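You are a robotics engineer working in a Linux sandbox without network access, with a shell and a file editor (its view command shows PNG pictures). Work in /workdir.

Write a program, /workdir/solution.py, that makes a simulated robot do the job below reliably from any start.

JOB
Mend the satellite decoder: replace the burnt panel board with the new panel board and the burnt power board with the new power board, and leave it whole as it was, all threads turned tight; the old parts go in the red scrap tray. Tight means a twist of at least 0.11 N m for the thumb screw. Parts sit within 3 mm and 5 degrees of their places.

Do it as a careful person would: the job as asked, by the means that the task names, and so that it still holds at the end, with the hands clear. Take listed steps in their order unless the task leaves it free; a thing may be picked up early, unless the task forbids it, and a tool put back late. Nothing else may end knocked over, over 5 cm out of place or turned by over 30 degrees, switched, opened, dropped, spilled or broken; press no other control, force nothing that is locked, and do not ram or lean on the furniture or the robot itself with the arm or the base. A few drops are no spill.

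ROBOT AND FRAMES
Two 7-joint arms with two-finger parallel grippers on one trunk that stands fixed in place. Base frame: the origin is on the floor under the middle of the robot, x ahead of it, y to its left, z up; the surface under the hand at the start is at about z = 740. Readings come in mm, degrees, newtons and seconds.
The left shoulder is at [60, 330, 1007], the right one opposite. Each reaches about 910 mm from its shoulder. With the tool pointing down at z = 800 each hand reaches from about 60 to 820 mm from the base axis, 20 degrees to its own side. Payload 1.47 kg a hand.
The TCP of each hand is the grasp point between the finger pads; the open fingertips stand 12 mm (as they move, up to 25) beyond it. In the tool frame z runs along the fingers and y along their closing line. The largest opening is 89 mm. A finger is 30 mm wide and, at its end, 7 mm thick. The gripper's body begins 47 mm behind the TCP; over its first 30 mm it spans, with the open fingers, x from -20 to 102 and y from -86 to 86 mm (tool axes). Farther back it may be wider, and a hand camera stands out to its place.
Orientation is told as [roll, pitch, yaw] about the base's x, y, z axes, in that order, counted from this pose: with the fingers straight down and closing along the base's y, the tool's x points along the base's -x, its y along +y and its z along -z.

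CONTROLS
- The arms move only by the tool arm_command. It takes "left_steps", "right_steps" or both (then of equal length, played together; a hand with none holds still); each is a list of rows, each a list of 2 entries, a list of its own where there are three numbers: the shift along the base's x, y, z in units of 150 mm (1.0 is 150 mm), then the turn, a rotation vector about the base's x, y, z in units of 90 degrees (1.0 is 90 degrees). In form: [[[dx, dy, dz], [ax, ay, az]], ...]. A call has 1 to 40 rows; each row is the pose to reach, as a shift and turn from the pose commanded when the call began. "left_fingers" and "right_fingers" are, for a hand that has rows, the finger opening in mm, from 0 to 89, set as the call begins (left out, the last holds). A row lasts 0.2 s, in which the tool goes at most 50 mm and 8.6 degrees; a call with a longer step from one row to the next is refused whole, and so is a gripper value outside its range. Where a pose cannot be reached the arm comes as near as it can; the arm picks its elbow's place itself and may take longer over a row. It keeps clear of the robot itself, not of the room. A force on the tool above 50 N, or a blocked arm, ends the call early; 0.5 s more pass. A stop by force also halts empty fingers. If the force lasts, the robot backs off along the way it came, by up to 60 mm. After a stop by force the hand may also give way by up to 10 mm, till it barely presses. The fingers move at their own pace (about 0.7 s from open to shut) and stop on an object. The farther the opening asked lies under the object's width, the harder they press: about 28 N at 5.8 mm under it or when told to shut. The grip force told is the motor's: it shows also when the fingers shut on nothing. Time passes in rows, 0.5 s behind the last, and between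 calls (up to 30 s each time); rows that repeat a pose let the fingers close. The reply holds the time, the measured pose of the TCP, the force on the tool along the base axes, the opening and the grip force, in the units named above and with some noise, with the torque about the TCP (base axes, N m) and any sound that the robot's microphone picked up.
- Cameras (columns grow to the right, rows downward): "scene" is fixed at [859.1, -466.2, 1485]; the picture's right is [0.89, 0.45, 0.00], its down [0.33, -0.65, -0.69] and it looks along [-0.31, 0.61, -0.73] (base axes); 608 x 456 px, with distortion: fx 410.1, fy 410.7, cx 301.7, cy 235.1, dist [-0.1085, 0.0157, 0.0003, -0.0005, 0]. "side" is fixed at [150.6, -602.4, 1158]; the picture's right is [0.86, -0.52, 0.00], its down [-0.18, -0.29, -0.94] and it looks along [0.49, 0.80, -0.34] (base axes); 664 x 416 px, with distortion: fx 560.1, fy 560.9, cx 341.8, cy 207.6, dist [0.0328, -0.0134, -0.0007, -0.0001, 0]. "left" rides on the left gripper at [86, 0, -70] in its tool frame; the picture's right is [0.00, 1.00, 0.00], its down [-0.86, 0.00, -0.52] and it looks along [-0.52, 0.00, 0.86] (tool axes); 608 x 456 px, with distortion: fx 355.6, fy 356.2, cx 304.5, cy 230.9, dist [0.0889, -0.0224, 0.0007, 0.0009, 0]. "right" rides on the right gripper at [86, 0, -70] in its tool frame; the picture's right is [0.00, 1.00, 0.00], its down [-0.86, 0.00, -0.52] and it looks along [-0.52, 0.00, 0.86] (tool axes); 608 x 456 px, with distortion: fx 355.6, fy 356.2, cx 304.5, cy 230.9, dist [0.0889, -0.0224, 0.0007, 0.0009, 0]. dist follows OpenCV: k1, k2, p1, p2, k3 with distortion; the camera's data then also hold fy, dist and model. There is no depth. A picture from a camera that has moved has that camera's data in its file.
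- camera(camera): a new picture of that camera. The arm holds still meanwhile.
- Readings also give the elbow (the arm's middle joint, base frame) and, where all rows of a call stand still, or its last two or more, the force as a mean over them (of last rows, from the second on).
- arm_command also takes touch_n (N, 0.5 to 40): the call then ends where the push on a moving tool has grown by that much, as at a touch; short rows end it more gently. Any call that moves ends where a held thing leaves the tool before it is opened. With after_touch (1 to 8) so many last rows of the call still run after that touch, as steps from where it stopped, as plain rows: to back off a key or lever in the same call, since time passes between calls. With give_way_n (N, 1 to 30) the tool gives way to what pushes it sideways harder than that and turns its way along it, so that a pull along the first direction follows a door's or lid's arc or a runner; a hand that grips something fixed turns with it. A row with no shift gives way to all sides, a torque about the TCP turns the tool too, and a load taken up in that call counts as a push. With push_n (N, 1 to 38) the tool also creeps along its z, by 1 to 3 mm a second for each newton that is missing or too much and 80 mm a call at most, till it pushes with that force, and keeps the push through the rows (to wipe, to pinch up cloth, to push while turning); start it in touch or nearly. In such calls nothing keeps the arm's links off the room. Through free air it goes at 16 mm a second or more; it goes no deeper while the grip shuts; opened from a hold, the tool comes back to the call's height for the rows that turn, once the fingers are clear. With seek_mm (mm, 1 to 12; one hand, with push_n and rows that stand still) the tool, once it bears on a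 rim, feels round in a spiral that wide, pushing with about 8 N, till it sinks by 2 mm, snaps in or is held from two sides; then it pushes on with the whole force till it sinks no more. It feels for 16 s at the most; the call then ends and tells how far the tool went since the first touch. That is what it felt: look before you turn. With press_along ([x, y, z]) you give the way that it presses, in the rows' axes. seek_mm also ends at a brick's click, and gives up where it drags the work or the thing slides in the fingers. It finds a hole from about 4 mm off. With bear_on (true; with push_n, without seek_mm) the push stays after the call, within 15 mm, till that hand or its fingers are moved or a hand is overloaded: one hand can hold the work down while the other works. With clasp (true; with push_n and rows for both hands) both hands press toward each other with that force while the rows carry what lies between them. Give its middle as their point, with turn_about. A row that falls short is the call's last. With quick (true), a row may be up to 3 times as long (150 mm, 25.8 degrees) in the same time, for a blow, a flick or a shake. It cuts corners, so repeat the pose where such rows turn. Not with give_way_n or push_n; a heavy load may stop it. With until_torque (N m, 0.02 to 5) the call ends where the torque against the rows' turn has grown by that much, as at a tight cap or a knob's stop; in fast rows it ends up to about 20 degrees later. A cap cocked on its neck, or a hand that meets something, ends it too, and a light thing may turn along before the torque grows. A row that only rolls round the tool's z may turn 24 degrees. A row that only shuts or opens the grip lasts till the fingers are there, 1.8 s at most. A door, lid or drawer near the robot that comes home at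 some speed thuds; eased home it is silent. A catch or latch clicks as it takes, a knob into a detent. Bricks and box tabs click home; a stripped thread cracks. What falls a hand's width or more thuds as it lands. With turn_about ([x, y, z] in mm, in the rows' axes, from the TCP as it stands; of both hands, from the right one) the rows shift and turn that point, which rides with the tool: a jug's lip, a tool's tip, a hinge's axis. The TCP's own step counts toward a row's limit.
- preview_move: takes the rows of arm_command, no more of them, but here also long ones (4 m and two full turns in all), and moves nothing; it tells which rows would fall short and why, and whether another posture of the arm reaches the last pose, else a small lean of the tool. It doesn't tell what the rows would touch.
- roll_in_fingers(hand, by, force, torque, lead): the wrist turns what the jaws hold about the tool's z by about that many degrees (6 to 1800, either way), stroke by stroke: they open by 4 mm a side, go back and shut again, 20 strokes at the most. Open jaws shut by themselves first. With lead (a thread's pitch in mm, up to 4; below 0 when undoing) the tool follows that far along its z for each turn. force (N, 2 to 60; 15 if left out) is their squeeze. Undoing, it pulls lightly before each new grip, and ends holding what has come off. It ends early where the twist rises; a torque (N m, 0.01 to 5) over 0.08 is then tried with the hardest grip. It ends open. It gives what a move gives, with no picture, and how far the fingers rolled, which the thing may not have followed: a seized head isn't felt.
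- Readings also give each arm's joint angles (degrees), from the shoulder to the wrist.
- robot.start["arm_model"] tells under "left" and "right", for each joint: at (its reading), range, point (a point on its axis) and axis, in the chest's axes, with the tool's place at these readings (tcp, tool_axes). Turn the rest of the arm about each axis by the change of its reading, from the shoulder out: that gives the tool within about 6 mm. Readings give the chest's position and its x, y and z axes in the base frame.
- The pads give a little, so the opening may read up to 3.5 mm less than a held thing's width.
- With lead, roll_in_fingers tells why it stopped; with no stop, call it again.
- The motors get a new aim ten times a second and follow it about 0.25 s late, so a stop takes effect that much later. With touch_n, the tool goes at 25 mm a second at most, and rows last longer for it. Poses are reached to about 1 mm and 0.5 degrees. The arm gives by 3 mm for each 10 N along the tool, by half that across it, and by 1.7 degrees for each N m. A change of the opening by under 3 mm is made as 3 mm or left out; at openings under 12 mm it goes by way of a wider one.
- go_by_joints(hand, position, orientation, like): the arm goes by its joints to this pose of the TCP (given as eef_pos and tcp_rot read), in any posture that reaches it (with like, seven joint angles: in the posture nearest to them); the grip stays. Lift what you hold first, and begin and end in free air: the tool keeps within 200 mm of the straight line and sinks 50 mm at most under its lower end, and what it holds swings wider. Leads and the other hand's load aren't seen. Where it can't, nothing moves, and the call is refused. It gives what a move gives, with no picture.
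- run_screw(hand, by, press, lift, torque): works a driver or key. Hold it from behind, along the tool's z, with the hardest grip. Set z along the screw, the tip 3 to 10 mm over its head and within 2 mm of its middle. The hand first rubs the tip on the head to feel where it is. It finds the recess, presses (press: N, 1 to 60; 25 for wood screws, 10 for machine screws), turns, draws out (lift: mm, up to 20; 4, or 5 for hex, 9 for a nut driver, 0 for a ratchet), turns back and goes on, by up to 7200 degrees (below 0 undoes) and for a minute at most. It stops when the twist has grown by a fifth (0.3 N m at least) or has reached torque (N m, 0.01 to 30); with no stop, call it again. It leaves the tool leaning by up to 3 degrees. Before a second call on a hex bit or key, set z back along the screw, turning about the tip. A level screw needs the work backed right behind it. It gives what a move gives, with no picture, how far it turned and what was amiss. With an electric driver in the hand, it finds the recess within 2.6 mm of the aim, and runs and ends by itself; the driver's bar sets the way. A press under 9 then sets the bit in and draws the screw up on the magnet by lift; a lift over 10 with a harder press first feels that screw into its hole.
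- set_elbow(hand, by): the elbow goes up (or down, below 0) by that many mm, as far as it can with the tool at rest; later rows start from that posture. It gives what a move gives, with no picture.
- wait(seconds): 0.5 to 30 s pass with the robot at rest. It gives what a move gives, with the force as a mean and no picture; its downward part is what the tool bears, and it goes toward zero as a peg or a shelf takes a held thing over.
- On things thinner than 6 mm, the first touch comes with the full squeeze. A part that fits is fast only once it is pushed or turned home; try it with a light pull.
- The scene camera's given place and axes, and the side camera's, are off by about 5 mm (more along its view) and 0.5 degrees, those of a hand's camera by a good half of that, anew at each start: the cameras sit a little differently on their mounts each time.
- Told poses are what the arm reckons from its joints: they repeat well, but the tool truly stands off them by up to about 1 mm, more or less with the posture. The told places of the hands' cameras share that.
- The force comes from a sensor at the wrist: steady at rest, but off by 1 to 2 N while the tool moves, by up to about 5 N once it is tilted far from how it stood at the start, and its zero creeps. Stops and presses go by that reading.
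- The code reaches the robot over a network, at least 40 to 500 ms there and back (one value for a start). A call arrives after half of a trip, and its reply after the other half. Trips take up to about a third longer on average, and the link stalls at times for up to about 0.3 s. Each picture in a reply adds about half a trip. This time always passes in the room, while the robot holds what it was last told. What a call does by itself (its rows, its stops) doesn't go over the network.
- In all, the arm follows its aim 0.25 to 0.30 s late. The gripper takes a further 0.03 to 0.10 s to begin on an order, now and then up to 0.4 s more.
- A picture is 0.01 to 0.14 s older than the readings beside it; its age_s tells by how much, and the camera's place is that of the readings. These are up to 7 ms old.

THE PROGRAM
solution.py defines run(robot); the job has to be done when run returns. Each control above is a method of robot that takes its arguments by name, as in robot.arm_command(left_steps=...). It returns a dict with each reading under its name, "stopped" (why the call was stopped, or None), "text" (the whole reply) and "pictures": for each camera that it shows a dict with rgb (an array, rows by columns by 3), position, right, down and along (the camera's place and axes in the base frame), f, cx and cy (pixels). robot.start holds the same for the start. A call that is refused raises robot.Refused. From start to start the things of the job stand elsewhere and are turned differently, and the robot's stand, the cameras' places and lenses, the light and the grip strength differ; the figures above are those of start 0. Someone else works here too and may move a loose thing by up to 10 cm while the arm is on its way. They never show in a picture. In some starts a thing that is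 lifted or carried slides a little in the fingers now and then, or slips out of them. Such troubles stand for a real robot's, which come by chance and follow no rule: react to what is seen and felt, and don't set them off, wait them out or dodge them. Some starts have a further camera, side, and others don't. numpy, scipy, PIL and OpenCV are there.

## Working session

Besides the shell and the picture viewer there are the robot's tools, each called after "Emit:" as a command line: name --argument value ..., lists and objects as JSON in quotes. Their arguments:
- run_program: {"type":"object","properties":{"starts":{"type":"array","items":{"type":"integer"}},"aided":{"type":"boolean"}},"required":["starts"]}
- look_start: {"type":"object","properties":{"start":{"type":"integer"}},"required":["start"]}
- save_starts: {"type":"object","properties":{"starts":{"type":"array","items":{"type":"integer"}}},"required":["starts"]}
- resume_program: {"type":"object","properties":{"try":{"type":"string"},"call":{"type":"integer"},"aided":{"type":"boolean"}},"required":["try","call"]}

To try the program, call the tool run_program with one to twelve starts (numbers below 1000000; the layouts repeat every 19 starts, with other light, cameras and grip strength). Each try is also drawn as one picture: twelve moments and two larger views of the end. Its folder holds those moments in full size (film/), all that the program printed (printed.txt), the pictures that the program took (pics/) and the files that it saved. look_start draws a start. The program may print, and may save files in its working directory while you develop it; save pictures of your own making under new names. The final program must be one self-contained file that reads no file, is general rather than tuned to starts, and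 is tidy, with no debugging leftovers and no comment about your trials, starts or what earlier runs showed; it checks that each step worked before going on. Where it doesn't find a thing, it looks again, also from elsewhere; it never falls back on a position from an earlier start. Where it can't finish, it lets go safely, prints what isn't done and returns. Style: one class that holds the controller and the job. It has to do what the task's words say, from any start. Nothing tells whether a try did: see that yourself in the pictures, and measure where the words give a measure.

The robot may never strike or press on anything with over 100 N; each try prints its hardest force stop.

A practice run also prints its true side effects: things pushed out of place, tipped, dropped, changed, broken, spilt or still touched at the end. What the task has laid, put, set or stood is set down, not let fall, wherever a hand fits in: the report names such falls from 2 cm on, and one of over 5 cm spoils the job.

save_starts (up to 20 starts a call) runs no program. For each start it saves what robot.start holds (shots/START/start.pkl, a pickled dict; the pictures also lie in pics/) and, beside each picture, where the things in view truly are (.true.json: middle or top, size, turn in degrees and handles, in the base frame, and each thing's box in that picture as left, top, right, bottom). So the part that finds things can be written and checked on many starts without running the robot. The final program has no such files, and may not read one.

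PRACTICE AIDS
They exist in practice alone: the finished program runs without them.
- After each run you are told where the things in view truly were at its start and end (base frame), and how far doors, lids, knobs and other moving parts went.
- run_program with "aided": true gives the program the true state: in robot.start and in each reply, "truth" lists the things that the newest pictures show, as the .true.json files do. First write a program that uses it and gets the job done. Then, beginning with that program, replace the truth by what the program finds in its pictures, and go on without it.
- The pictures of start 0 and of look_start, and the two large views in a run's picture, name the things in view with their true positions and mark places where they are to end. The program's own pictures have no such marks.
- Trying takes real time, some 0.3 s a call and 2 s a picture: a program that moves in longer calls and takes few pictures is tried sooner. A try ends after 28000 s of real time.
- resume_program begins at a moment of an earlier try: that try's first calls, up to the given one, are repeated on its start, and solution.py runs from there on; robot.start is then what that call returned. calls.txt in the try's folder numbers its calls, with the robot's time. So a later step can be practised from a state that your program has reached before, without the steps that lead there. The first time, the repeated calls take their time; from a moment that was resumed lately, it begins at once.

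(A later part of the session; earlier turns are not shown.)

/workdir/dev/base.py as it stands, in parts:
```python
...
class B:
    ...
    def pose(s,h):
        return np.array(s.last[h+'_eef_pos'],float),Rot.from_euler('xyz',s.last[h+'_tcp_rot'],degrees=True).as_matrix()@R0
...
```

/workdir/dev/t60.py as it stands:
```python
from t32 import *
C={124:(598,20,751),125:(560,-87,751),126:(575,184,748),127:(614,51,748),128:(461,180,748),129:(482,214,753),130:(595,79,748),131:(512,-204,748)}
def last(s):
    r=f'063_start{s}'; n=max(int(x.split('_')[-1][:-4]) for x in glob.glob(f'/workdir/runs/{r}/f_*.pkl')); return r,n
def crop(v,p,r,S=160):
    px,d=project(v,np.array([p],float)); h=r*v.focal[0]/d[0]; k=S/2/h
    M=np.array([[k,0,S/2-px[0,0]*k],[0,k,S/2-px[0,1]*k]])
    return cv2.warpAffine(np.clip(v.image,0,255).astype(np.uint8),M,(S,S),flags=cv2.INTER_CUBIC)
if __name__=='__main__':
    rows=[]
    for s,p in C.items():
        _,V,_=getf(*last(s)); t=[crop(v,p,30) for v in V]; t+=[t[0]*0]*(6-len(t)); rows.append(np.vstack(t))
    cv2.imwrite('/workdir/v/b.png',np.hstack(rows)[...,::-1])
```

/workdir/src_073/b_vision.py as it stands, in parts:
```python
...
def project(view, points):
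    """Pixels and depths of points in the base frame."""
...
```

View /workdir/v/inside.png

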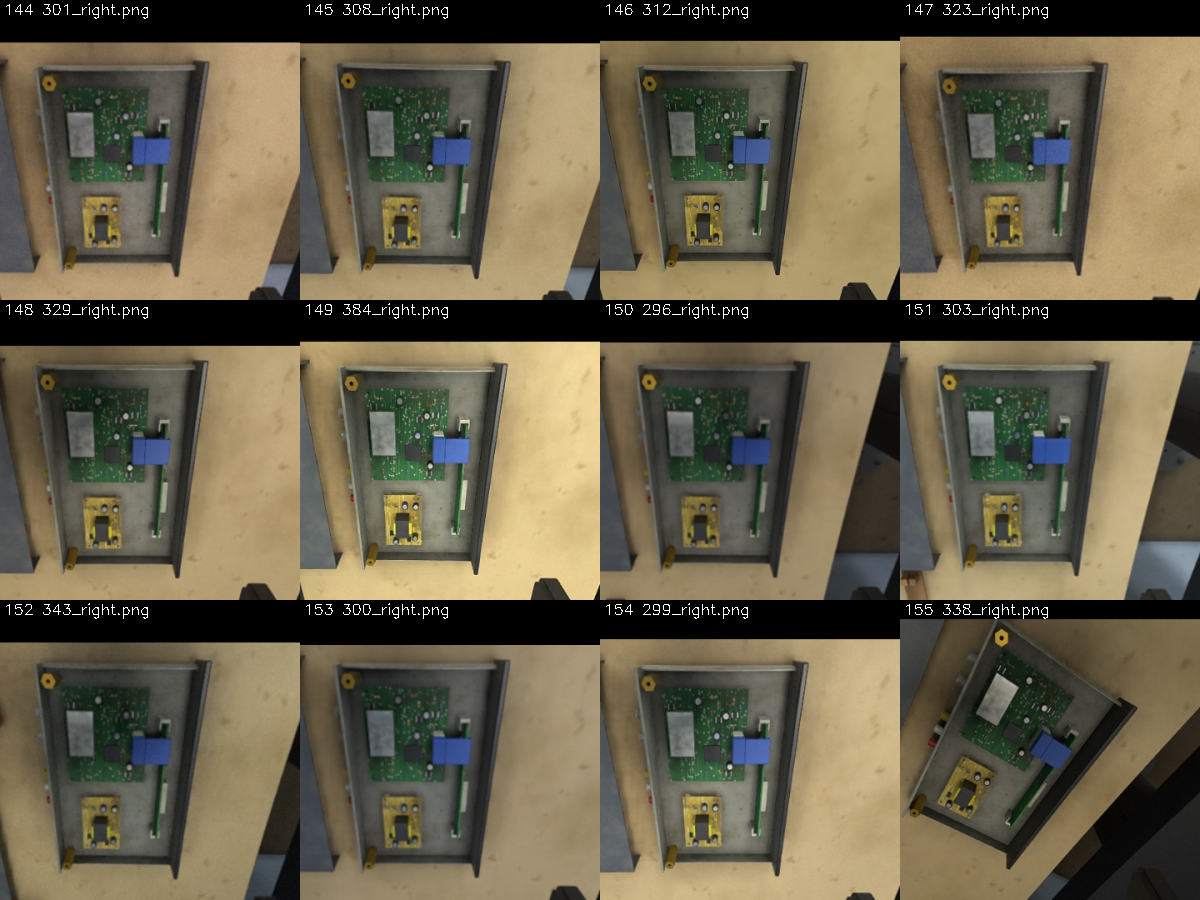

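```bash
cd /workdir && python build.py dev troubles=16
```

```text
(no output)
```

Emit:
run_program --starts '[156,157,158,159,160,161,162,163,164,165,166,167]' --aided true

```text
start 156: the program ran to its end; ended at 917 s after 363 calls; force stops 0; side effects: none; picture: runs/074_start156/film.png
truly, at the start (base frame, mm): decoder base middle [546.0, 47.0, 763.0], turned -111.0 degrees; new power board middle [423.0, 366.0, 752.0], turned -24.0 degrees; new panel board middle [647.0, 348.0, 744.0], turned 20.0 degrees; vented cover middle [547.0, 46.0, 774.0], turned -111.0 degrees; thumb screw middle [635.0, 118.0, 789.0], turned -111.0 degrees; thumb screw middle [565.0, -65.0, 789.0], turned -111.0 degrees; red scrap tray top [700.0, -210.0, 744.0], turned -90.0 degrees; scrap tray middle [700.0, -210.0, 754.0], turned -90.0 degrees
truly, at the end (base frame, mm): decoder base middle [544.0, 48.0, 763.0], turned -111.0 degrees; new power board middle [580.0, 93.0, 766.0], turned -111.0 degrees; new panel board middle [497.0, 67.0, 765.0], turned -111.0 degrees; vented cover middle [546.0, 48.0, 774.0], turned -111.0 degrees; thumb screw middle [633.0, 119.0, 789.0], turned -110.0 degrees; thumb screw middle [563.0, -64.0, 789.0], turned -108.0 degrees; burnt panel board middle [651.0, -189.0, 748.0], turned -91.0 degrees; burnt power board middle [699.0, -189.0, 756.0], turned -91.0 degrees; red scrap tray top [700.0, -210.0, 744.0], turned -90.0 degrees; control board middle [440.0, -595.0, 756.0], turned -90.0 degrees
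The decoder is mended.
clock 917.3 calls 363

start 157: the program ran to its end; ended at 918 s after 359 calls; force stops 0; side effects: none; picture: runs/074_start157/film.png
truly, at the start (base frame, mm): decoder base middle [567.0, 71.0, 763.0], turned -141.0 degrees; new power board middle [337.0, 193.0, 752.0], turned -149.0 degrees; new panel board middle [636.0, 350.0, 744.0], turned 27.0 degrees; vented cover middle [568.0, 70.0, 774.0], turned -141.0 degrees; thumb screw middle [680.0, 88.0, 789.0], turned -141.0 degrees; thumb screw middle [528.0, -36.0, 789.0], turned -141.0 degrees; red scrap tray top [650.0, -260.0, 744.0], turned -90.0 degrees; scrap tray middle [650.0, -260.0, 754.0], turned -90.0 degrees
truly, at the end (base frame, mm): decoder base middle [566.0, 72.0, 763.0], turned -141.0 degrees; new power board middle [619.0, 94.0, 766.0], turned -141.0 degrees; new panel board middle [534.0, 112.0, 765.0], turned -141.0 degrees; vented cover middle [567.0, 71.0, 774.0], turned -141.0 degrees; thumb screw middle [678.0, 90.0, 789.0], turned -137.0 degrees; thumb screw middle [527.0, -34.0, 789.0], turned -137.0 degrees; burnt panel board middle [611.0, -282.0, 748.0], turned -82.0 degrees; burnt power board middle [650.0, -210.0, 756.0], turned 0.0 degrees; red scrap tray top [650.0, -260.0, 744.0], turned -90.0 degrees; scrap tray middle [650.0, -260.0, 754.0], turned -90.0 degrees; control board middle [390.0, -645.0, 756.0], turned -90.0 degrees
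The decoder is mended.
clock 918.4 calls 359

start 158: the program ran to its end; ended at 900 s after 403 calls; force stops 0; side effects: none; picture: runs/074_start158/film.png
truly, at the start (base frame, mm): decoder base middle [638.0, -5.0, 763.0], turned -77.0 degrees; new power board middle [419.0, 126.0, 752.0], turned 32.0 degrees; new panel board middle [613.0, 257.0, 744.0], turned 57.0 degrees; vented cover middle [638.0, -5.0, 774.0], turned -77.0 degrees; thumb screw middle [671.0, 104.0, 789.0], turned -77.0 degrees; thumb screw middle [716.0, -87.0, 789.0], turned -77.0 degrees; red scrap tray top [650.0, -260.0, 744.0], turned -90.0 degrees; scrap tray middle [650.0, -260.0, 754.0], turned -90.0 degrees
truly, at the end (base frame, mm): decoder base middle [637.0, -4.0, 763.0], turned -77.0 degrees; new power board middle [640.0, 53.0, 766.0], turned -77.0 degrees; new panel board middle [587.0, -15.0, 765.0], turned -77.0 degrees; vented cover middle [638.0, -4.0, 774.0], turned -77.0 degrees; thumb screw middle [671.0, 104.0, 789.0], turned -76.0 degrees; thumb screw middle [715.0, -87.0, 789.0], turned -72.0 degrees; burnt panel board middle [620.0, -280.0, 748.0], turned -91.0 degrees; burnt power board middle [682.0, -282.0, 756.0], turned 90.0 degrees; red scrap tray top [650.0, -260.0, 744.0], turned -90.0 degrees; scrap tray middle [650.0, -260.0, 754.0], turned -90.0 degrees; control board middle [390.0, -645.0, 756.0], turned -90.0 degrees
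The decoder is mended.
clock 899.9 calls 403

start 159: the program ran to its end; ended at 924 s after 379 calls; force stops 0; side effects: none; picture: runs/074_start159/film.png
truly, at the start (base frame, mm): decoder base middle [576.0, 83.0, 763.0], turned -94.0 degrees; new power board middle [662.0, 350.0, 752.0], turned -29.0 degrees; new panel board middle [313.0, 256.0, 744.0], turned -28.0 degrees; vented cover middle [577.0, 83.0, 774.0], turned -94.0 degrees; thumb screw middle [640.0, 177.0, 789.0], turned -94.0 degrees; thumb screw middle [627.0, -19.0, 789.0], turned -94.0 degrees; red scrap tray top [650.0, -260.0, 744.0], turned -90.0 degrees; decoder leaflet middle [843.0, 115.0, 873.0], turned -86.0 degrees
truly, at the end (base frame, mm): decoder base middle [576.0, 83.0, 763.0], turned -93.0 degrees; new power board middle [596.0, 136.0, 766.0], turned -93.0 degrees; new panel board middle [525.0, 85.0, 765.0], turned -93.0 degrees; vented cover middle [577.0, 83.0, 774.0], turned -94.0 degrees; thumb screw middle [639.0, 177.0, 789.0], turned -91.0 degrees; thumb screw middle [627.0, -19.0, 789.0], turned -87.0 degrees; burnt panel board middle [604.0, -241.0, 748.0], turned -88.0 degrees; burnt power board middle [680.0, -281.0, 756.0], turned 90.0 degrees; red scrap tray top [650.0, -260.0, 744.0], turned -90.0 degrees; scrap tray middle [650.0, -260.0, 754.0], turned -90.0 degrees; control board middle [390.0, -645.0, 756.0], turned -90.0 degrees
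The decoder is mended.
clock 924.1 calls 379

start 160: the program ran to its end; ended at 914 s after 374 calls; force stops 0; side effects: none; picture: runs/074_start160/film.png
truly, at the start (base frame, mm): decoder base middle [621.0, 140.0, 763.0], turned -124.0 degrees; new power board middle [423.0, 182.0, 752.0], turned 113.0 degrees; new panel board middle [679.0, 433.0, 744.0], turned 68.0 degrees; vented cover middle [622.0, 140.0, 774.0], turned -124.0 degrees; thumb screw middle [724.0, 189.0, 789.0], turned -124.0 degrees; thumb screw middle [615.0, 26.0, 789.0], turned -124.0 degrees; red scrap tray top [650.0, -210.0, 744.0], turned -90.0 degrees; scrap tray middle [650.0, -210.0, 754.0], turned -90.0 degrees
truly, at the end (base frame, mm): decoder base middle [621.0, 141.0, 763.0], turned -124.0 degrees; new power board middle [666.0, 178.0, 766.0], turned -124.0 degrees; new panel board middle [579.0, 170.0, 765.0], turned -124.0 degrees; vented cover middle [622.0, 140.0, 774.0], turned -124.0 degrees; thumb screw middle [723.0, 191.0, 789.0], turned -123.0 degrees; thumb screw middle [614.0, 28.0, 789.0], turned -119.0 degrees; burnt panel board middle [606.0, -190.0, 748.0], turned -91.0 degrees; burnt power board middle [649.0, -262.0, 756.0], turned 0.0 degrees; red scrap tray top [650.0, -210.0, 744.0], turned -90.0 degrees; control board middle [390.0, -595.0, 756.0], turned -90.0 degrees; scrap tray middle [650.0, -210.0, 754.0], turned -90.0 degrees; fence unit panel middle [565.0, -650.0, 766.0], turned -90.0 degrees
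The decoder is mended.
clock 913.6 calls 374

start 161: the program ran to its end; ended at 956 s after 359 calls; force stops 0; side effects: none; picture: runs/074_start161/film.png
truly, at the start (base frame, mm): decoder base middle [515.0, -5.0, 763.0], turned -76.0 degrees; new power board middle [507.0, 449.0, 752.0], turned 38.0 degrees; new panel board middle [444.0, 244.0, 745.0], turned -25.0 degrees; vented cover middle [515.0, -5.0, 774.0], turned -76.0 degrees; thumb screw middle [547.0, 103.0, 789.0], turned -76.0 degrees; thumb screw middle [594.0, -87.0, 789.0], turned -76.0 degrees; red scrap tray top [650.0, -310.0, 744.0], turned -90.0 degrees; scrap tray middle [650.0, -310.0, 754.0], turned -90.0 degrees; decoder leaflet middle [830.0, 42.0, 873.0], turned -90.0 degrees
truly, at the end (base frame, mm): decoder base middle [515.0, -5.0, 763.0], turned -76.0 degrees; new power board middle [518.0, 53.0, 766.0], turned -76.0 degrees; new panel board middle [465.0, -17.0, 765.0], turned -76.0 degrees; vented cover middle [517.0, -4.0, 774.0], turned -76.0 degrees; thumb screw middle [547.0, 104.0, 789.0], turned -72.0 degrees; thumb screw middle [595.0, -86.0, 789.0], turned -72.0 degrees; burnt panel board middle [606.0, -332.0, 749.0], turned -91.0 degrees; burnt power board middle [650.0, -261.0, 760.0], turned 0.0 degrees; red scrap tray top [650.0, -310.0, 744.0], turned -90.0 degrees; scrap tray middle [650.0, -310.0, 754.0], turned -90.0 degrees
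The decoder is mended.
clock 955.4 calls 359

start 162: the program ran to its end; ended at 877 s after 406 calls; force stops 1, the hardest at 50 N; side effects: none; picture: runs/074_start162/film.png
truly, at the start (base frame, mm): decoder base middle [604.0, 33.0, 763.0], turned -49.0 degrees; new power board middle [450.0, 481.0, 752.0], turned 42.0 degrees; new panel board middle [419.0, 274.0, 744.0], turned 156.0 degrees; vented cover middle [604.0, 33.0, 774.0], turned -49.0 degrees; thumb screw middle [583.0, 144.0, 789.0], turned -49.0 degrees; thumb screw middle [711.0, -4.0, 789.0], turned -49.0 degrees; red scrap tray top [700.0, -260.0, 744.0], turned -90.0 degrees; scrap tray middle [700.0, -260.0, 754.0], turned -90.0 degrees
truly, at the end (base frame, mm): decoder base middle [455.0, -17.0, 763.0], turned -90.0 degrees; new power board middle [450.0, 481.0, 752.0], turned 42.0 degrees; new panel board middle [404.0, -17.0, 765.0], turned -90.0 degrees; vented cover middle [626.0, -22.0, 764.0], turned -91.0 degrees; link plug middle [429.0, -101.0, 760.0], turned 133.0 degrees; thumb screw middle [684.0, 75.0, 779.0], turned -53.0 degrees; thumb screw middle [683.0, -121.0, 779.0], turned -39.0 degrees; burnt panel board middle [652.0, -279.0, 748.0], turned -91.0 degrees; burnt power board middle [471.0, 38.0, 766.0], turned -90.0 degrees; red scrap tray top [700.0, -260.0, 744.0], turned -90.0 degrees; control board middle [440.0, -645.0, 756.0], turned -90.0 degrees; scrap tray middle [700.0, -260.0, 754.0], turned -90.0 degrees
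Not done: put the link plug back; put the burnt power board in the tray; fit the new power board; put the cover back; tighten thumb screw 1; tighten thumb screw 2; put the decoder back where it stood; draw the hands clear
clock 876.7 calls 406

start 163: the program ran to its end; ended at 1062 s after 383 calls; force stops 0; side effects: none; picture: runs/074_start163/film.png
truly, at the start (base frame, mm): decoder base middle [567.0, 87.0, 763.0], turned -63.0 degrees; new power board middle [471.0, 303.0, 752.0], turned 156.0 degrees; new panel board middle [627.0, 281.0, 744.0], turned 9.0 degrees; vented cover middle [567.0, 87.0, 774.0], turned -63.0 degrees; thumb screw middle [574.0, 200.0, 789.0], turned -63.0 degrees; thumb screw middle [662.0, 25.0, 789.0], turned -63.0 degrees; red scrap tray top [700.0, -210.0, 744.0], turned -90.0 degrees; scrap tray middle [700.0, -210.0, 754.0], turned -90.0 degrees
truly, at the end (base frame, mm): decoder base middle [566.0, 87.0, 763.0], turned -63.0 degrees; new power board middle [556.0, 143.0, 766.0], turned -63.0 degrees; new panel board middle [521.0, 63.0, 765.0], turned -63.0 degrees; vented cover middle [567.0, 88.0, 774.0], turned -63.0 degrees; thumb screw middle [572.0, 200.0, 789.0], turned -63.0 degrees; thumb screw middle [662.0, 26.0, 789.0], turned -61.0 degrees; burnt panel board middle [651.0, -230.0, 748.0], turned -91.0 degrees; burnt power board middle [700.0, -190.0, 756.0], turned -90.0 degrees; red scrap tray top [700.0, -210.0, 744.0], turned -90.0 degrees; control board middle [440.0, -595.0, 756.0], turned -90.0 degrees
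The decoder is mended.
clock 1061.3 calls 383

start 164: the program ran to its end; ended at 906 s after 360 calls; force stops 0; side effects: none; picture: runs/074_start164/film.png
truly, at the start (base frame, mm): decoder base middle [656.0, 67.0, 763.0], turned -81.0 degrees; new power board middle [724.0, 311.0, 752.0], turned -109.0 degrees; new panel board middle [630.0, 520.0, 744.0], turned 80.0 degrees; vented cover middle [657.0, 67.0, 774.0], turned -81.0 degrees; thumb screw middle [698.0, 173.0, 789.0], turned -81.0 degrees; thumb screw middle [728.0, -21.0, 789.0], turned -81.0 degrees; red scrap tray top [700.0, -210.0, 744.0], turned -90.0 degrees; scrap tray middle [700.0, -210.0, 754.0], turned -90.0 degrees
truly, at the end (base frame, mm): decoder base middle [656.0, 68.0, 763.0], turned -82.0 degrees; new power board middle [664.0, 125.0, 766.0], turned -81.0 degrees; new panel board middle [605.0, 61.0, 765.0], turned -82.0 degrees; vented cover middle [657.0, 68.0, 774.0], turned -81.0 degrees; thumb screw middle [699.0, 173.0, 789.0], turned -49.0 degrees; thumb screw middle [727.0, -21.0, 789.0], turned -81.0 degrees; burnt panel board middle [650.0, -192.0, 748.0], turned -90.0 degrees; burnt power board middle [701.0, -261.0, 756.0], turned 0.0 degrees; red scrap tray top [700.0, -210.0, 744.0], turned -90.0 degrees; control board middle [440.0, -595.0, 756.0], turned -90.0 degrees
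The decoder is mended.
clock 906.1 calls 360

start 165: the program ran to its end; ended at 901 s after 360 calls; force stops 0; side effects: none; picture: runs/074_start165/film.png
truly, at the start (base frame, mm): decoder base middle [563.0, 55.0, 763.0], turned -135.0 degrees; new power board middle [641.0, 292.0, 752.0], turned -7.0 degrees; new panel board middle [591.0, 509.0, 744.0], turned -121.0 degrees; vented cover middle [563.0, 54.0, 774.0], turned -135.0 degrees; thumb screw middle [673.0, 84.0, 789.0], turned -135.0 degrees; thumb screw middle [535.0, -56.0, 789.0], turned -135.0 degrees; red scrap tray top [650.0, -210.0, 744.0], turned -90.0 degrees; scrap tray middle [650.0, -210.0, 754.0], turned -90.0 degrees
truly, at the end (base frame, mm): decoder base middle [564.0, 56.0, 763.0], turned -135.0 degrees; new power board middle [615.0, 82.0, 766.0], turned -135.0 degrees; new panel board middle [528.0, 92.0, 765.0], turned -135.0 degrees; vented cover middle [565.0, 55.0, 774.0], turned -135.0 degrees; thumb screw middle [674.0, 84.0, 789.0], turned -136.0 degrees; thumb screw middle [535.0, -54.0, 789.0], turned -132.0 degrees; burnt panel board middle [604.0, -231.0, 748.0], turned -94.0 degrees; burnt power board middle [651.0, -161.0, 756.0], turned 0.0 degrees; red scrap tray top [650.0, -210.0, 744.0], turned -90.0 degrees; control board middle [390.0, -595.0, 756.0], turned -90.0 degrees; scrap tray middle [650.0, -210.0, 754.0], turned -90.0 degrees; fence unit panel middle [565.0, -650.0, 766.0], turned -90.0 degrees
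The decoder is mended.
clock 900.5 calls 360

start 166: the program ran to its end; ended at 914 s after 363 calls; force stops 1, the hardest at 50 N; side effects: none; picture: runs/074_start166/film.png
truly, at the start (base frame, mm): decoder base middle [575.0, 34.0, 763.0], turned -76.0 degrees; new power board middle [506.0, 463.0, 752.0], turned 149.0 degrees; new panel board middle [366.0, 250.0, 744.0], turned 64.0 degrees; vented cover middle [576.0, 34.0, 774.0], turned -76.0 degrees; thumb screw middle [607.0, 143.0, 789.0], turned -76.0 degrees; thumb screw middle [655.0, -47.0, 789.0], turned -76.0 degrees; red scrap tray top [650.0, -260.0, 744.0], turned -90.0 degrees; decoder leaflet middle [818.0, 126.0, 873.0], turned -91.0 degrees; scrap tray middle [650.0, -260.0, 754.0], turned -90.0 degrees
truly, at the end (base frame, mm): decoder base middle [575.0, 34.0, 763.0], turned -76.0 degrees; new power board middle [578.0, 91.0, 766.0], turned -76.0 degrees; new panel board middle [526.0, 21.0, 765.0], turned -76.0 degrees; vented cover middle [576.0, 35.0, 774.0], turned -76.0 degrees; thumb screw middle [607.0, 143.0, 789.0], turned -78.0 degrees; thumb screw middle [655.0, -47.0, 789.0], turned -74.0 degrees; burnt panel board middle [601.0, -282.0, 748.0], turned -91.0 degrees; burnt power board middle [650.0, -212.0, 756.0], turned 0.0 degrees; red scrap tray top [650.0, -260.0, 744.0], turned -90.0 degrees; scrap tray middle [650.0, -260.0, 754.0], turned -90.0 degrees; control board middle [390.0, -645.0, 756.0], turned -90.0 degrees
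The decoder is mended.
clock 913.7 calls 363

start 167: the program ran to its end; ended at 1071 s after 414 calls; force stops 0; side effects: none; picture: runs/074_start167/film.png
truly, at the start (base frame, mm): decoder base middle [588.0, 8.0, 763.0], turned -85.0 degrees; new power board middle [644.0, 185.0, 752.0], turned 11.0 degrees; new panel board middle [493.0, 323.0, 748.0], turned -170.0 degrees; vented cover middle [589.0, 9.0, 774.0], turned -85.0 degrees; thumb screw middle [638.0, 111.0, 789.0], turned -85.0 degrees; thumb screw middle [654.0, -85.0, 789.0], turned -85.0 degrees; red scrap tray top [650.0, -260.0, 744.0], turned -90.0 degrees; scrap tray middle [650.0, -260.0, 754.0], turned -90.0 degrees
truly, at the end (base frame, mm): decoder base middle [588.0, 10.0, 763.0], turned -85.0 degrees; new panel board middle [537.0, 5.0, 765.0], turned -85.0 degrees; vented cover middle [590.0, 10.0, 774.0], turned -85.0 degrees; thumb screw middle [637.0, 112.0, 789.0], turned -84.0 degrees; thumb screw middle [654.0, -83.0, 789.0], turned -80.0 degrees; burnt panel board middle [684.0, -286.0, 748.0], turned 91.0 degrees; burnt power board middle [622.0, -241.0, 756.0], turned -90.0 degrees; red scrap tray top [653.0, -259.0, 744.0], turned -90.0 degrees; scrap tray middle [653.0, -259.0, 754.0], turned -90.0 degrees; control board middle [390.0, -645.0, 756.0], turned -90.0 degrees
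The decoder is mended.
clock 1071.1 calls 414
```

```bash
cd /workdir && python build.py final; python dev/rep.py 074 | cut -c1-200
```

```text
074_start156 The decoder is mended. |
074_start157 The decoder is mended. |
074_start158 The decoder is mended. | 
     137 SLIP burnt panel board (48 -135 z4 y7 t90)
074_start159 The decoder is mended. | 237 left NOHOLD NW;
074_start160 The decoder is mended. |
074_start161 The decoder is mended. |
074_start162 Not done: put the link | 
     198 SLIP link plug (89 -43 z24 y-131 t131) 217 BLOCK LP; 233 BLOCK LP; 249 BLOCK LP; 269 BLOCK LP; 289 BLOCK LP; 305 BLOCK LP; 325 BLOCK LP; 345 BLOCK LP; 365 BLOCK LP; 381 BLOCK LP; 401 BLOCK LP
074_start163 The decoder is mended. | 
     155 SLIP new panel board (-158 4 z4 y88 t90)
074_start164 The decoder is mended. |
074_start165 The decoder is mended. |
074_start166 The decoder is mended. |
074_start167 The decoder is mended. | 
     134 SLIP burnt panel board (0 -67 z21 y-1 t4) 156 OP had to be tipped away from front plate; 175 right NOHOLD OP;
```

```bash
cd /workdir && grep 'T new power' runs/074_start167/log.txt | tail -3; grep 'T decoder base' runs/074_start167/log.txt | tail -2; for s in 162 166; do grep -n -B4 -A3 -E 'above 50|over 50|50 N|blocked' runs/074_start$s/log.txt | cut -c1-260 | head -24; echo; done; W=170 dev/lg 074_start162 190 235 'swing|look>|rise|pic'
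```

```text
      T new power board [(468.0, 25.0, 792.0, -91.0, 0)]
      T new power board [(600.0, 64.0, 791.0, -86.0, 0)]
      T new power board [(600.0, 65.0, 766.0, -85.0, 0)]
      T decoder base [(588.0, 10.0, 764.0, -85.0, 0)]
      T decoder base [(588.0, 10.0, 763.0, -85.0, 0)]
541-322 t702 pick>draw_out>move r 403.1 -76.9 827.0 | -2 -19 -52 F 0.5 -0.3 -0.1 Tz -0.01 w 45.2 0 q 10 -64 
542-      T new panel board [(398.0, -18.0, 765.0, -92.0, 4)]
543-323 t703 pick>draw_out>move r 419.9 -99.4 836.0 | 0 0 -52 F 0.3 0.0 0.4 Tz 0.0 w 0.0 14 q 8 -94 
544-324 t708 pick>draw_out>lower r 419.1 -99.5 786.2 | 0 0 -52 F 0.0 0.1 0.9 Tz -0.01 w 0.0 15 q 8 -94 TOUCH
545:325 t711 pick_upright>pick>draw_out r 431.8 -99.5 787.2 | 0 0 -52 F 0.6 0.0 0.7 Tz 0.0 w 0.0 0 q 8 -95 stopped in row 9 (right hand): the force on the tool passed its limit at 50 N (the readings are from after the stop); the commanded pose is now the measu
546-      T decoder base [(456.0, -18.0, 763.0, -89.0, 0)]
547-      T new panel board [(404.0, -18.0, 765.0, -89.0, 4)]
548-      T link plug [(428.0, -99.0, 760.0, 128.0, 180)]

355-   fit measure 0.88 [452.1 -24.8 739.9] yaw -89.9 tilt [0.  0.1] moved [ 0.2 -0.  -0.1] [-0.  0. -0.]
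356-   rel [ 39.7 -21.7  38.6] yaw 0.1 tilt [ 0.8 -0.2]
357-203 t490 put_in>seat>lower r 431.2 -64.7 802.2 | 0 0 180 F -0.1 -0.2 -0.2 Tz -0.02 w 24.0 28 q 18 40 TOUCH
358-      T link plug [(420.0, -65.0, 779.0, -90.0, 0)]
359:204 t493 seat>snap_in>lower r 429.6 -64.0 802.7 | 0 -1 180 F -1.5 0.5 0.8 Tz -0.01 w 24.0 28 q 18 40 stopped in row 13 (right hand): the force on the tool passed its limit at 50 N (the readings are from after the stop); the commanded pose is now the measur
360-      T decoder base [(452.0, -23.0, 763.0, -90.0, 0)]
361-      T link plug [(418.0, -64.0, 779.0, -90.0, 1)]
362-205 t495 seat>snap_in>move r 430.6 -64.4 807.2 | 0 -1 180 F 0.1 0.1 -0.7 Tz -0.02 w 24.0 28 q 18 40 

 recognise link plug 3 1s 1.00 0.00 [ 488.6 -240.2 738.7] yaw -90.5 tilt [19.7 0.3]
 fit confirm 0.99 [ 488.9 -239.8 739.8] yaw -90.3 tilt [20. 0.] moved [-0.4 0.6 1. ] [ 0.3 -0.2 0.2]
 fit confirm 1.00 [ 488.9 -239.8 739.8] yaw -90.3 tilt [20. 0.] moved [-0. -0. -0.] [-0. 0. 0.1]
197 t447 carry>move r 474.2 -239.5 800.0 | 0 20 180 F 0.7 -0.1 -0.6 Tz 0.0 w 24.1 23 q 5 45 
 T link plug [(474, -239, 772, -90, 21)]
198 t450 line_up>carry r 436.1 -98.7 834.0 | 0 4 179 F 0.3 0.0 0.2 Tz -0.01 w 0.0 19 q 20 38 stopped in row 16 (right hand): the held thing left the tool; the commanded p
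 T link plug [(406, -110, 764, 138, 131)]
!!!!! 198 RuntimeError('the right hand has no proper hold of the link plug')
===== draw the hands clear 198
199 t451 clear_hands>set_fingers l 472.3 392.2 1107.4 | 0 18 45 F -0.1 -0.9 -0.3 Tz -0.04 w 88.7 0 q 1 -149 
200 t452 let_go>set_fingers r 436.1 -99.1 833.7 | 0 4 179 F 0.5 0.0 0.5 Tz 0.0 w 36.0 0 q 20 38 
===== put the link plug back 202
 recognise link plug 3 1s 0.95 0.00 [ 419.4 -108.6 772.5] yaw 137.2 tilt [159. -4.2]
 fit confirm 0.95 [ 419.6 -108.4 772.9] yaw 137.2 tilt [159.5 -4.1] moved [ 0.4 0.3 -0.2] [ 0.2 -0.5 -0.1]
 fit confirm 0.89 [ 419.7 -108.1 773. ] yaw 136.9 tilt [159.5 -4.1] moved [0.1 0.3 0. ] [-0.2 -0. 0.2]
 T new panel board [(400, -20, 765, -91, 3)]
 T new panel board [(400, -20, 765, -91, 2)]
 T link plug [(406, -110, 764, 137, 131)]
 T new panel board [(400, -20, 765, -91, 3)]
 T link plug [(407, -109, 764, 136, 137)]
!!!!! 217 RuntimeError('something is in the way of the fingers at the link plug')
===== draw the hands clear 217
218 t487 clear_hands>set_fingers l 472.2 392.3 1107.4 | 0 18 45 F -0.4 -0.7 -0.2 Tz -0.02 w 88.7 0 q 1 -149 
219 t488 clear_hands>set_fingers r 419.9 -122.3 791.9 | 0 0 -48 F 0.3 -1.6 3.6 Tz 0.0 w 13.6 0 q 0 -102 
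 T decoder base [(451, -20, 763, -91, 0)]
 T link plug [(410, -107, 767, 132, 139)]
220 t490 clear_hands>move r 418.8 -122.2 848.6 | 0 0 -48 F 0.7 0.2 0.5 Tz -0.01 w 13.9 0 q 0 -102 
 T link plug [(406, -105, 759, 128, 175)]
===== put the link plug back 222
 recognise link plug 3 1s 0.97 0.00 [415.3 -97.8 770.9] yaw 128.5 tilt [177. 0.1]
 fit confirm 0.99 [415.3 -97.6 771.1] yaw 128.7 tilt [177. 0.1] moved [ 0.1 0.2 -0.2] [ 0. 0. -0.2]
 fit confirm 0.97 [415.2 -97.6 771.1] yaw 127.9 tilt [177. 0.1] moved [ 0.1 -0.1 -0. ] [ 0. -0. 0.7]
!!!!! 233 RuntimeError('something is in the way of the fingers at the link plug')
===== draw the hands clear 233
234 t516 clear_hands>set_fingers l 472.3 392.2 1107.4 | 0 18 45 F -0.2 -0.8 -0.1 Tz -0.02 w 88.7 0 q 1 -149 
 T new panel board [(400, -20, 765, -91, 4)]
235 t517 clear_hands>set_fingers r 373.4 -127.5 809.2 | -3 -23 39 F 0.6 0.0 0.0 Tz 0.02 w 46.7 0 q 31 148 
 T new panel board [(400, -20, 765, -91, 3)]
```

```bash
cd /workdir && sed -n 345,385p runs/074_start166/log.txt | grep -v -E 'pic' | cut -c1-175; echo; grep -h -B3 'snap_in>lower' runs/0[67]*_start*/log.txt | grep -E 'rel' | awk '{print $3,$4,$5,$7}' | tr '\n' ';'; echo; grep -c 'snap_in>move' runs/0[3567]*_start*/log.txt | grep -v ':0'; grep -E 'feel|draw_out |T link|T decoder' runs/074_start162/log.txt | sed -n '/^2[01]/,$p' | cut -c1-125 | tail -62
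```

```text
   fit measure 0.75 [429.9 -63.7 797.4] yaw -89.9 tilt [-0.3  0.3] moved [ 0.  -0.7  1. ] [-0.3  0.1  0. ]
   fit measure 0.91 [452.1 -24.6 740. ] yaw -89.9 tilt [0.  0.1] moved [ 0.6  0.6 -0.3] [-0.   0.1 -0.1]
   rel [ 39.  -22.1  57.5] yaw 0.0 tilt [-0.4  0.2]
200 t487 put_in>seat>move r 429.5 -64.5 813.0 | 0 0 -180 F 0.1 0.3 -0.1 Tz 0.0 w 24.0 28 q 19 41 
      T link plug [(419.0, -65.0, 790.0, -89.0, 1)]
      T link plug [(419.0, -64.0, 790.0, -89.0, 1)]
   fit measure 0.75 [430.4 -64.6 778.4] yaw -89.8 tilt [ 0.8 -0.1] moved [-0.  -0.4  0.1] [0.7 0.  0. ]
   fit measure 0.88 [452.1 -24.8 739.9] yaw -89.9 tilt [0.  0.1] moved [ 0.2 -0.  -0.1] [-0.  0. -0.]
   rel [ 39.7 -21.7  38.6] yaw 0.1 tilt [ 0.8 -0.2]
203 t490 put_in>seat>lower r 431.2 -64.7 802.2 | 0 0 180 F -0.1 -0.2 -0.2 Tz -0.02 w 24.0 28 q 18 40 TOUCH
      T link plug [(420.0, -65.0, 779.0, -90.0, 0)]
204 t493 seat>snap_in>lower r 429.6 -64.0 802.7 | 0 -1 180 F -1.5 0.5 0.8 Tz -0.01 w 24.0 28 q 18 40 stopped in row 13 (right hand): the force on the tool passed its limit at 
      T decoder base [(452.0, -23.0, 763.0, -90.0, 0)]
      T link plug [(418.0, -64.0, 779.0, -90.0, 1)]
205 t495 seat>snap_in>move r 430.6 -64.4 807.2 | 0 -1 180 F 0.1 0.1 -0.7 Tz -0.02 w 24.0 28 q 18 40 
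      T link plug [(419.0, -64.0, 784.0, -90.0, 1)]
206 t496 put_in>seat>move r 430.7 -64.2 823.2 | 0 -1 180 F 0.4 0.3 -0.2 Tz -0.02 w 24.0 28 q 19 39 
      T link plug [(419.0, -64.0, 800.0, -90.0, 1)]
207 t497 put_in>seat>move r 430.1 -64.5 812.8 | 0 0 180 F 0.4 0.2 -0.1 Tz 0.0 w 24.0 28 q 19 40 
      T link plug [(419.0, -64.0, 790.0, -90.0, 0)]
   fit measure 0.75 [430.7 -64.4 778.4] yaw -90.0 tilt [-0.4  0.2] moved [-0.   0.1  0.3] [-0.6  0.   0. ]
   fit measure 0.90 [451.7 -24.5 739.8] yaw -90.1 tilt [0.  0.1] moved [-0.4 -0.3 -0.1] [ 0.   0.  -0.2]
   rel [ 39.9 -21.   38.8] yaw 0.1 tilt [-0.4  0.1]
210 t500 put_in>seat>lower r 429.5 -64.1 803.5 | 0 0 180 F -0.3 0.1 0.4 Tz -0.02 w 24.0 28 q 18 41 TOUCH
      T decoder base [(453.0, -23.0, 763.0, -90.0, 0)]
      T link plug [(418.0, -64.0, 780.0, -90.0, 0)]
211 t505 seat>snap_in>lower r 429.4 -63.4 795.9 | 0 0 180 F -1.6 1.7 1.4 Tz 0.0 w 24.0 28 q 18 41 TOUCH heard: snap
      T new panel board [(402.0, -24.0, 765.0, -90.0, 3)]
      T link plug [(418.0, -63.0, 773.0, -90.0, 0)]
212 t506 seat>snap_in>lower r 429.4 -63.4 795.9 | 0 0 180 F -0.9 2.6 0.1 Tz -0.01 w 24.0 27 q 18 41 TOUCH
213 t508 seat>let_go>set_fingers r 430.3 -64.4 795.7 | 0 0 180 F 0.3 0.3 -0.1 Tz -0.01 w 36.0 0 q 18 41 
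214 t509 let_go>rise>move r 430.1 -64.7 890.2 | 0 0 180 F 0.0 0.1 -0.1 Tz 0.0 w 36.0 0 q 20 37 
   fit measure 0.97 [430.8 -64.  762.4] yaw -90.0 tilt [-0.   0.1] moved [-0.3  0.1  0.2] [-0.1 -0.   0.1]
   fit measure 0.93 [451.5 -24.2 739.7] yaw -90.1 tilt [0.  0.1] moved [-0.2 -0.3 -0.1] [-0. -0. -0.]

39.1 -21.1 38.9] 0.2;39.7 -20.7 38.8] -0.1;39.7 -19.8 39. yaw;39.7 -20.5 39.5] 0.1;40. -21.7 38.3] -0.1;39.5 -22.1 38.3] 0.1;39.9 -20.2 38.4] -0.0;39.7 -20.4 38.8] 0.0;40. -19.4 38.9] -0.0;39. -20.5 38.4] 0.1;40.1 -20.7 39. yaw;40.2 -20.5 38.2] 0.2;39.1 -20.3 38.5] -0.2;39.7 -21.2 38.6] 0.1;40.1 -19.7 39.6] 0.1;39.5 -20.8 38.5] 0.0;39.7 -20. 38.5] 0.0;39.6 -21.4 39.1] -0.3;39.4 -20.8 39. yaw;38.9 -20.5 38.7] 0.3;39.2 -20.9 38.3] 0.2;39.1 -20.7 38.4] -0.3;39.8 -19.7 38.7] -0.1;40.2 -20.7 38.5] -0.1;39.5 -20.2 38.4] -0.1;39.8 -21.1 38.2] -0.2;40. -21.1 37.7] 0.2;39.6 -20.4 38.5] 0.3;39.3 -19.5 39.1] 0.1;40.7 -21.1 37.7] -0.3;39.7 -21.7 38.6] 0.1;39.8 -20.8 38.5] -0.2;
runs/031_start13/log.txt:1
runs/031_start33/log.txt:1
runs/031_start34/log.txt:3
runs/034_start40/log.txt:2
runs/050_start96/log.txt:1
runs/051_start105/log.txt:1
runs/060_start123/log.txt:1
runs/074_start156/log.txt:1
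runs/074_start160/log.txt:2
runs/074_start165/log.txt:1
runs/074_start166/log.txt:1
213 t476 pick_upright>pick>feel r 396.4 -105.6 813.2 | 5 -3 -48 F 0.4 -0.5 1.6 Tz 0.0 w 44.7 0 q 1 -93 TOUCH
      T link plug [(406.0, -110.0, 764.0, 137.0, 131)]
217 t486 pick_upright>pick>draw_out r 419.1 -121.1 790.5 | 0 0 -48 F -1.4 1.6 5.1 Tz 0.0 w 0.0 17 q 0 -102 
      T link plug [(407.0, -109.0, 764.0, 136.0, 137)]
      T decoder base [(451.0, -20.0, 763.0, -91.0, 0)]
      T link plug [(410.0, -107.0, 767.0, 132.0, 139)]
      T link plug [(406.0, -105.0, 759.0, 128.0, 175)]
233 t513 pick_upright>pick>feel r 373.6 -127.3 809.3 | -3 -23 39 F 0.4 0.2 -0.1 Tz 0.0 w 32.8 0 q 30 146 TOUCH
249 t545 pick_upright>pick>feel r 373.4 -125.9 809.6 | -4 -22 39 F 0.4 -0.1 0.3 Tz 0.01 w 32.8 0 q 35 157 TOUCH
265 t577 pick_upright>pick>feel r 413.1 -117.2 790.6 | -4 -16 129 F 1.6 0.1 2.1 Tz 0.01 w 45.2 0 q 3 53 TOUCH
      T decoder base [(451.0, -21.0, 763.0, -91.0, 0)]
      T link plug [(406.0, -104.0, 759.0, 128.0, 175)]
      T link plug [(407.0, -104.0, 759.0, 132.0, 175)]
269 t589 pick_upright>pick>draw_out r 422.2 -105.4 786.0 | 0 0 130 F -1.1 0.3 4.5 Tz 0.02 w 0.0 18 q 5 83 
      T link plug [(420.0, -103.0, 760.0, 130.0, 180)]
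      T link plug [(422.0, -100.0, 760.0, 130.0, 179)]
      T link plug [(421.0, -100.0, 760.0, 130.0, 180)]
285 t619 pick_upright>pick>feel r 391.1 -123.7 815.9 | -2 -19 40 F -0.1 -0.4 1.5 Tz 0.01 w 32.8 0 q 4 164 TOUCH
289 t632 pick_upright>pick>draw_out r 436.5 -87.1 794.1 | 0 0 40 F -1.0 -1.8 4.1 Tz 0.0 w 0.0 17 q 6 175 
      T link plug [(421.0, -100.0, 760.0, 129.0, 179)]
      T link plug [(421.0, -100.0, 760.0, 129.0, 180)]
305 t666 pick_upright>pick>feel r 417.0 -103.8 795.9 | 0 -19 38 F 0.5 0.6 1.3 Tz -0.02 w 32.8 0 q 4 157 TOUCH
      T decoder base [(450.0, -20.0, 763.0, -91.0, 0)]
      T link plug [(420.0, -99.0, 760.0, 128.0, 180)]
      T decoder base [(449.0, -20.0, 763.0, -92.0, 0)]
      T link plug [(419.0, -99.0, 760.0, 128.0, 180)]
321 t698 pick_upright>pick>feel r 411.0 -85.2 796.9 | -2 -19 -52 F -0.9 -0.3 1.4 Tz 0.0 w 44.7 0 q 8 -62 TOUCH
325 t711 pick_upright>pick>draw_out r 431.8 -99.5 787.2 | 0 0 -52 F 0.6 0.0 0.7 Tz 0.0 w 0.0 0 q 8 -95 stopped in row 9 (righ
      T decoder base [(456.0, -18.0, 763.0, -89.0, 0)]
      T link plug [(428.0, -99.0, 760.0, 128.0, 180)]
      T link plug [(429.0, -98.0, 762.0, 129.0, 171)]
      T link plug [(428.0, -99.0, 760.0, 129.0, 180)]
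341 t735 pick_upright>pick>feel r 443.6 -87.4 798.5 | -1 -22 -141 F -0.3 -1.0 2.1 Tz -0.01 w 32.8 0 q 1 -5 TOUCH
      T link plug [(428.0, -98.0, 760.0, 129.0, 180)]
345 t748 pick_upright>pick>draw_out r 413.0 -99.3 789.3 | 0 0 -141 F 0.4 0.1 0.7 Tz -0.01 w 0.0 19 q 2 -5 
      T link plug [(425.0, -97.0, 760.0, 129.0, 180)]
      T decoder base [(456.0, -17.0, 763.0, -90.0, 0)]
      T link plug [(424.0, -96.0, 760.0, 128.0, 180)]
      T decoder base [(455.0, -17.0, 763.0, -90.0, 0)]
361 t777 pick_upright>pick>feel r 420.6 -100.1 795.9 | 0 -19 38 F 1.2 -0.4 0.5 Tz 0.01 w 32.8 0 q 6 158 TOUCH
365 t789 pick_upright>pick>draw_out r 438.8 -112.0 793.8 | 0 0 38 F -1.5 0.8 3.5 Tz 0.03 w 0.0 19 q 4 172 
      T link plug [(433.0, -103.0, 760.0, 131.0, 179)]
      T link plug [(431.0, -102.0, 760.0, 132.0, 180)]
381 t820 pick_upright>pick>feel r 441.0 -112.4 788.6 | 1 -18 132 F 0.4 -0.5 2.2 Tz 0.01 w 44.7 0 q 4 54 TOUCH
      T link plug [(431.0, -102.0, 760.0, 133.0, 180)]
397 t853 pick_upright>pick>feel r 410.7 -121.3 787.9 | 1 -18 43 F 1.3 0.2 1.6 Tz 0.0 w 32.5 0 q 0 137 TOUCH
      T link plug [(430.0, -102.0, 760.0, 132.0, 180)]
401 t866 pick_upright>pick>draw_out r 445.9 -87.9 793.8 | 0 0 42 F -0.6 -1.3 3.8 Tz 0.0 w 0.0 17 q 1 170 
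      T link plug [(431.0, -102.0, 760.0, 134.0, 180)]
      T link plug [(431.0, -102.0, 760.0, 134.0, 179)]
      T link plug [(430.0, -101.0, 760.0, 133.0, 180)]
      T link plug [(429.0, -101.0, 760.0, 133.0, 180)]
```

```bash
cd /workdir/dev && ls ../runs/074_start162/f_2* | tr '\n' ' ' | sed 's#../runs/074_start162/##g'; cat > t68.py <<'E'
from t60 import *
T=[]
for f in sys.argv[2:]:
    kind,V,things=pickle.loads(zlib.decompress(open(f'/workdir/runs/{sys.argv[1]}/f_{f}.pkl','rb').read()))
    for v in V:
        x,y=project(v,things[0].pose[None,:3,3])[0][0].astype(int); r=90
        T.append(cv2.resize(np.pad(v.image,((r,r),(r,r),(0,0)))[y:y+2*r,x:x+2*r],(340,340),interpolation=cv2.INTER_CUBIC))
while len(T)%3: T.append(T[0]*0)
cv2.imwrite('/workdir/v/e.png',np.vstack([np.hstack(T[i:i+3]) for i in range(0,len(T),3)])[...,::-1]); print('ok')
E
python t68.py 074_start162 208 228
```

```text
f_209.pkl f_211.pkl f_229.pkl f_231.pkl f_245.pkl f_247.pkl f_261.pkl f_263.pkl f_281.pkl f_283.pkl Traceback (most recent call last):
  File "/workdir/dev/t68.py", line 4, in <module>
    kind,V,things=pickle.loads(zlib.decompress(open(f'/workdir/runs/{sys.argv[1]}/f_{f}.pkl','rb').read()))
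                                               ~~~~^^^^^^^^^^^^^^^^^^^^^^^^^^^^^^^^^^^^^^^^^^^^^^^
FileNotFoundError: [Errno 2] No such file or directory: '/workdir/runs/074_start162/f_208.pkl'
```

```bash
cd /workdir/dev && python t68.py 074_start162 209 229
```

```text
ok
```

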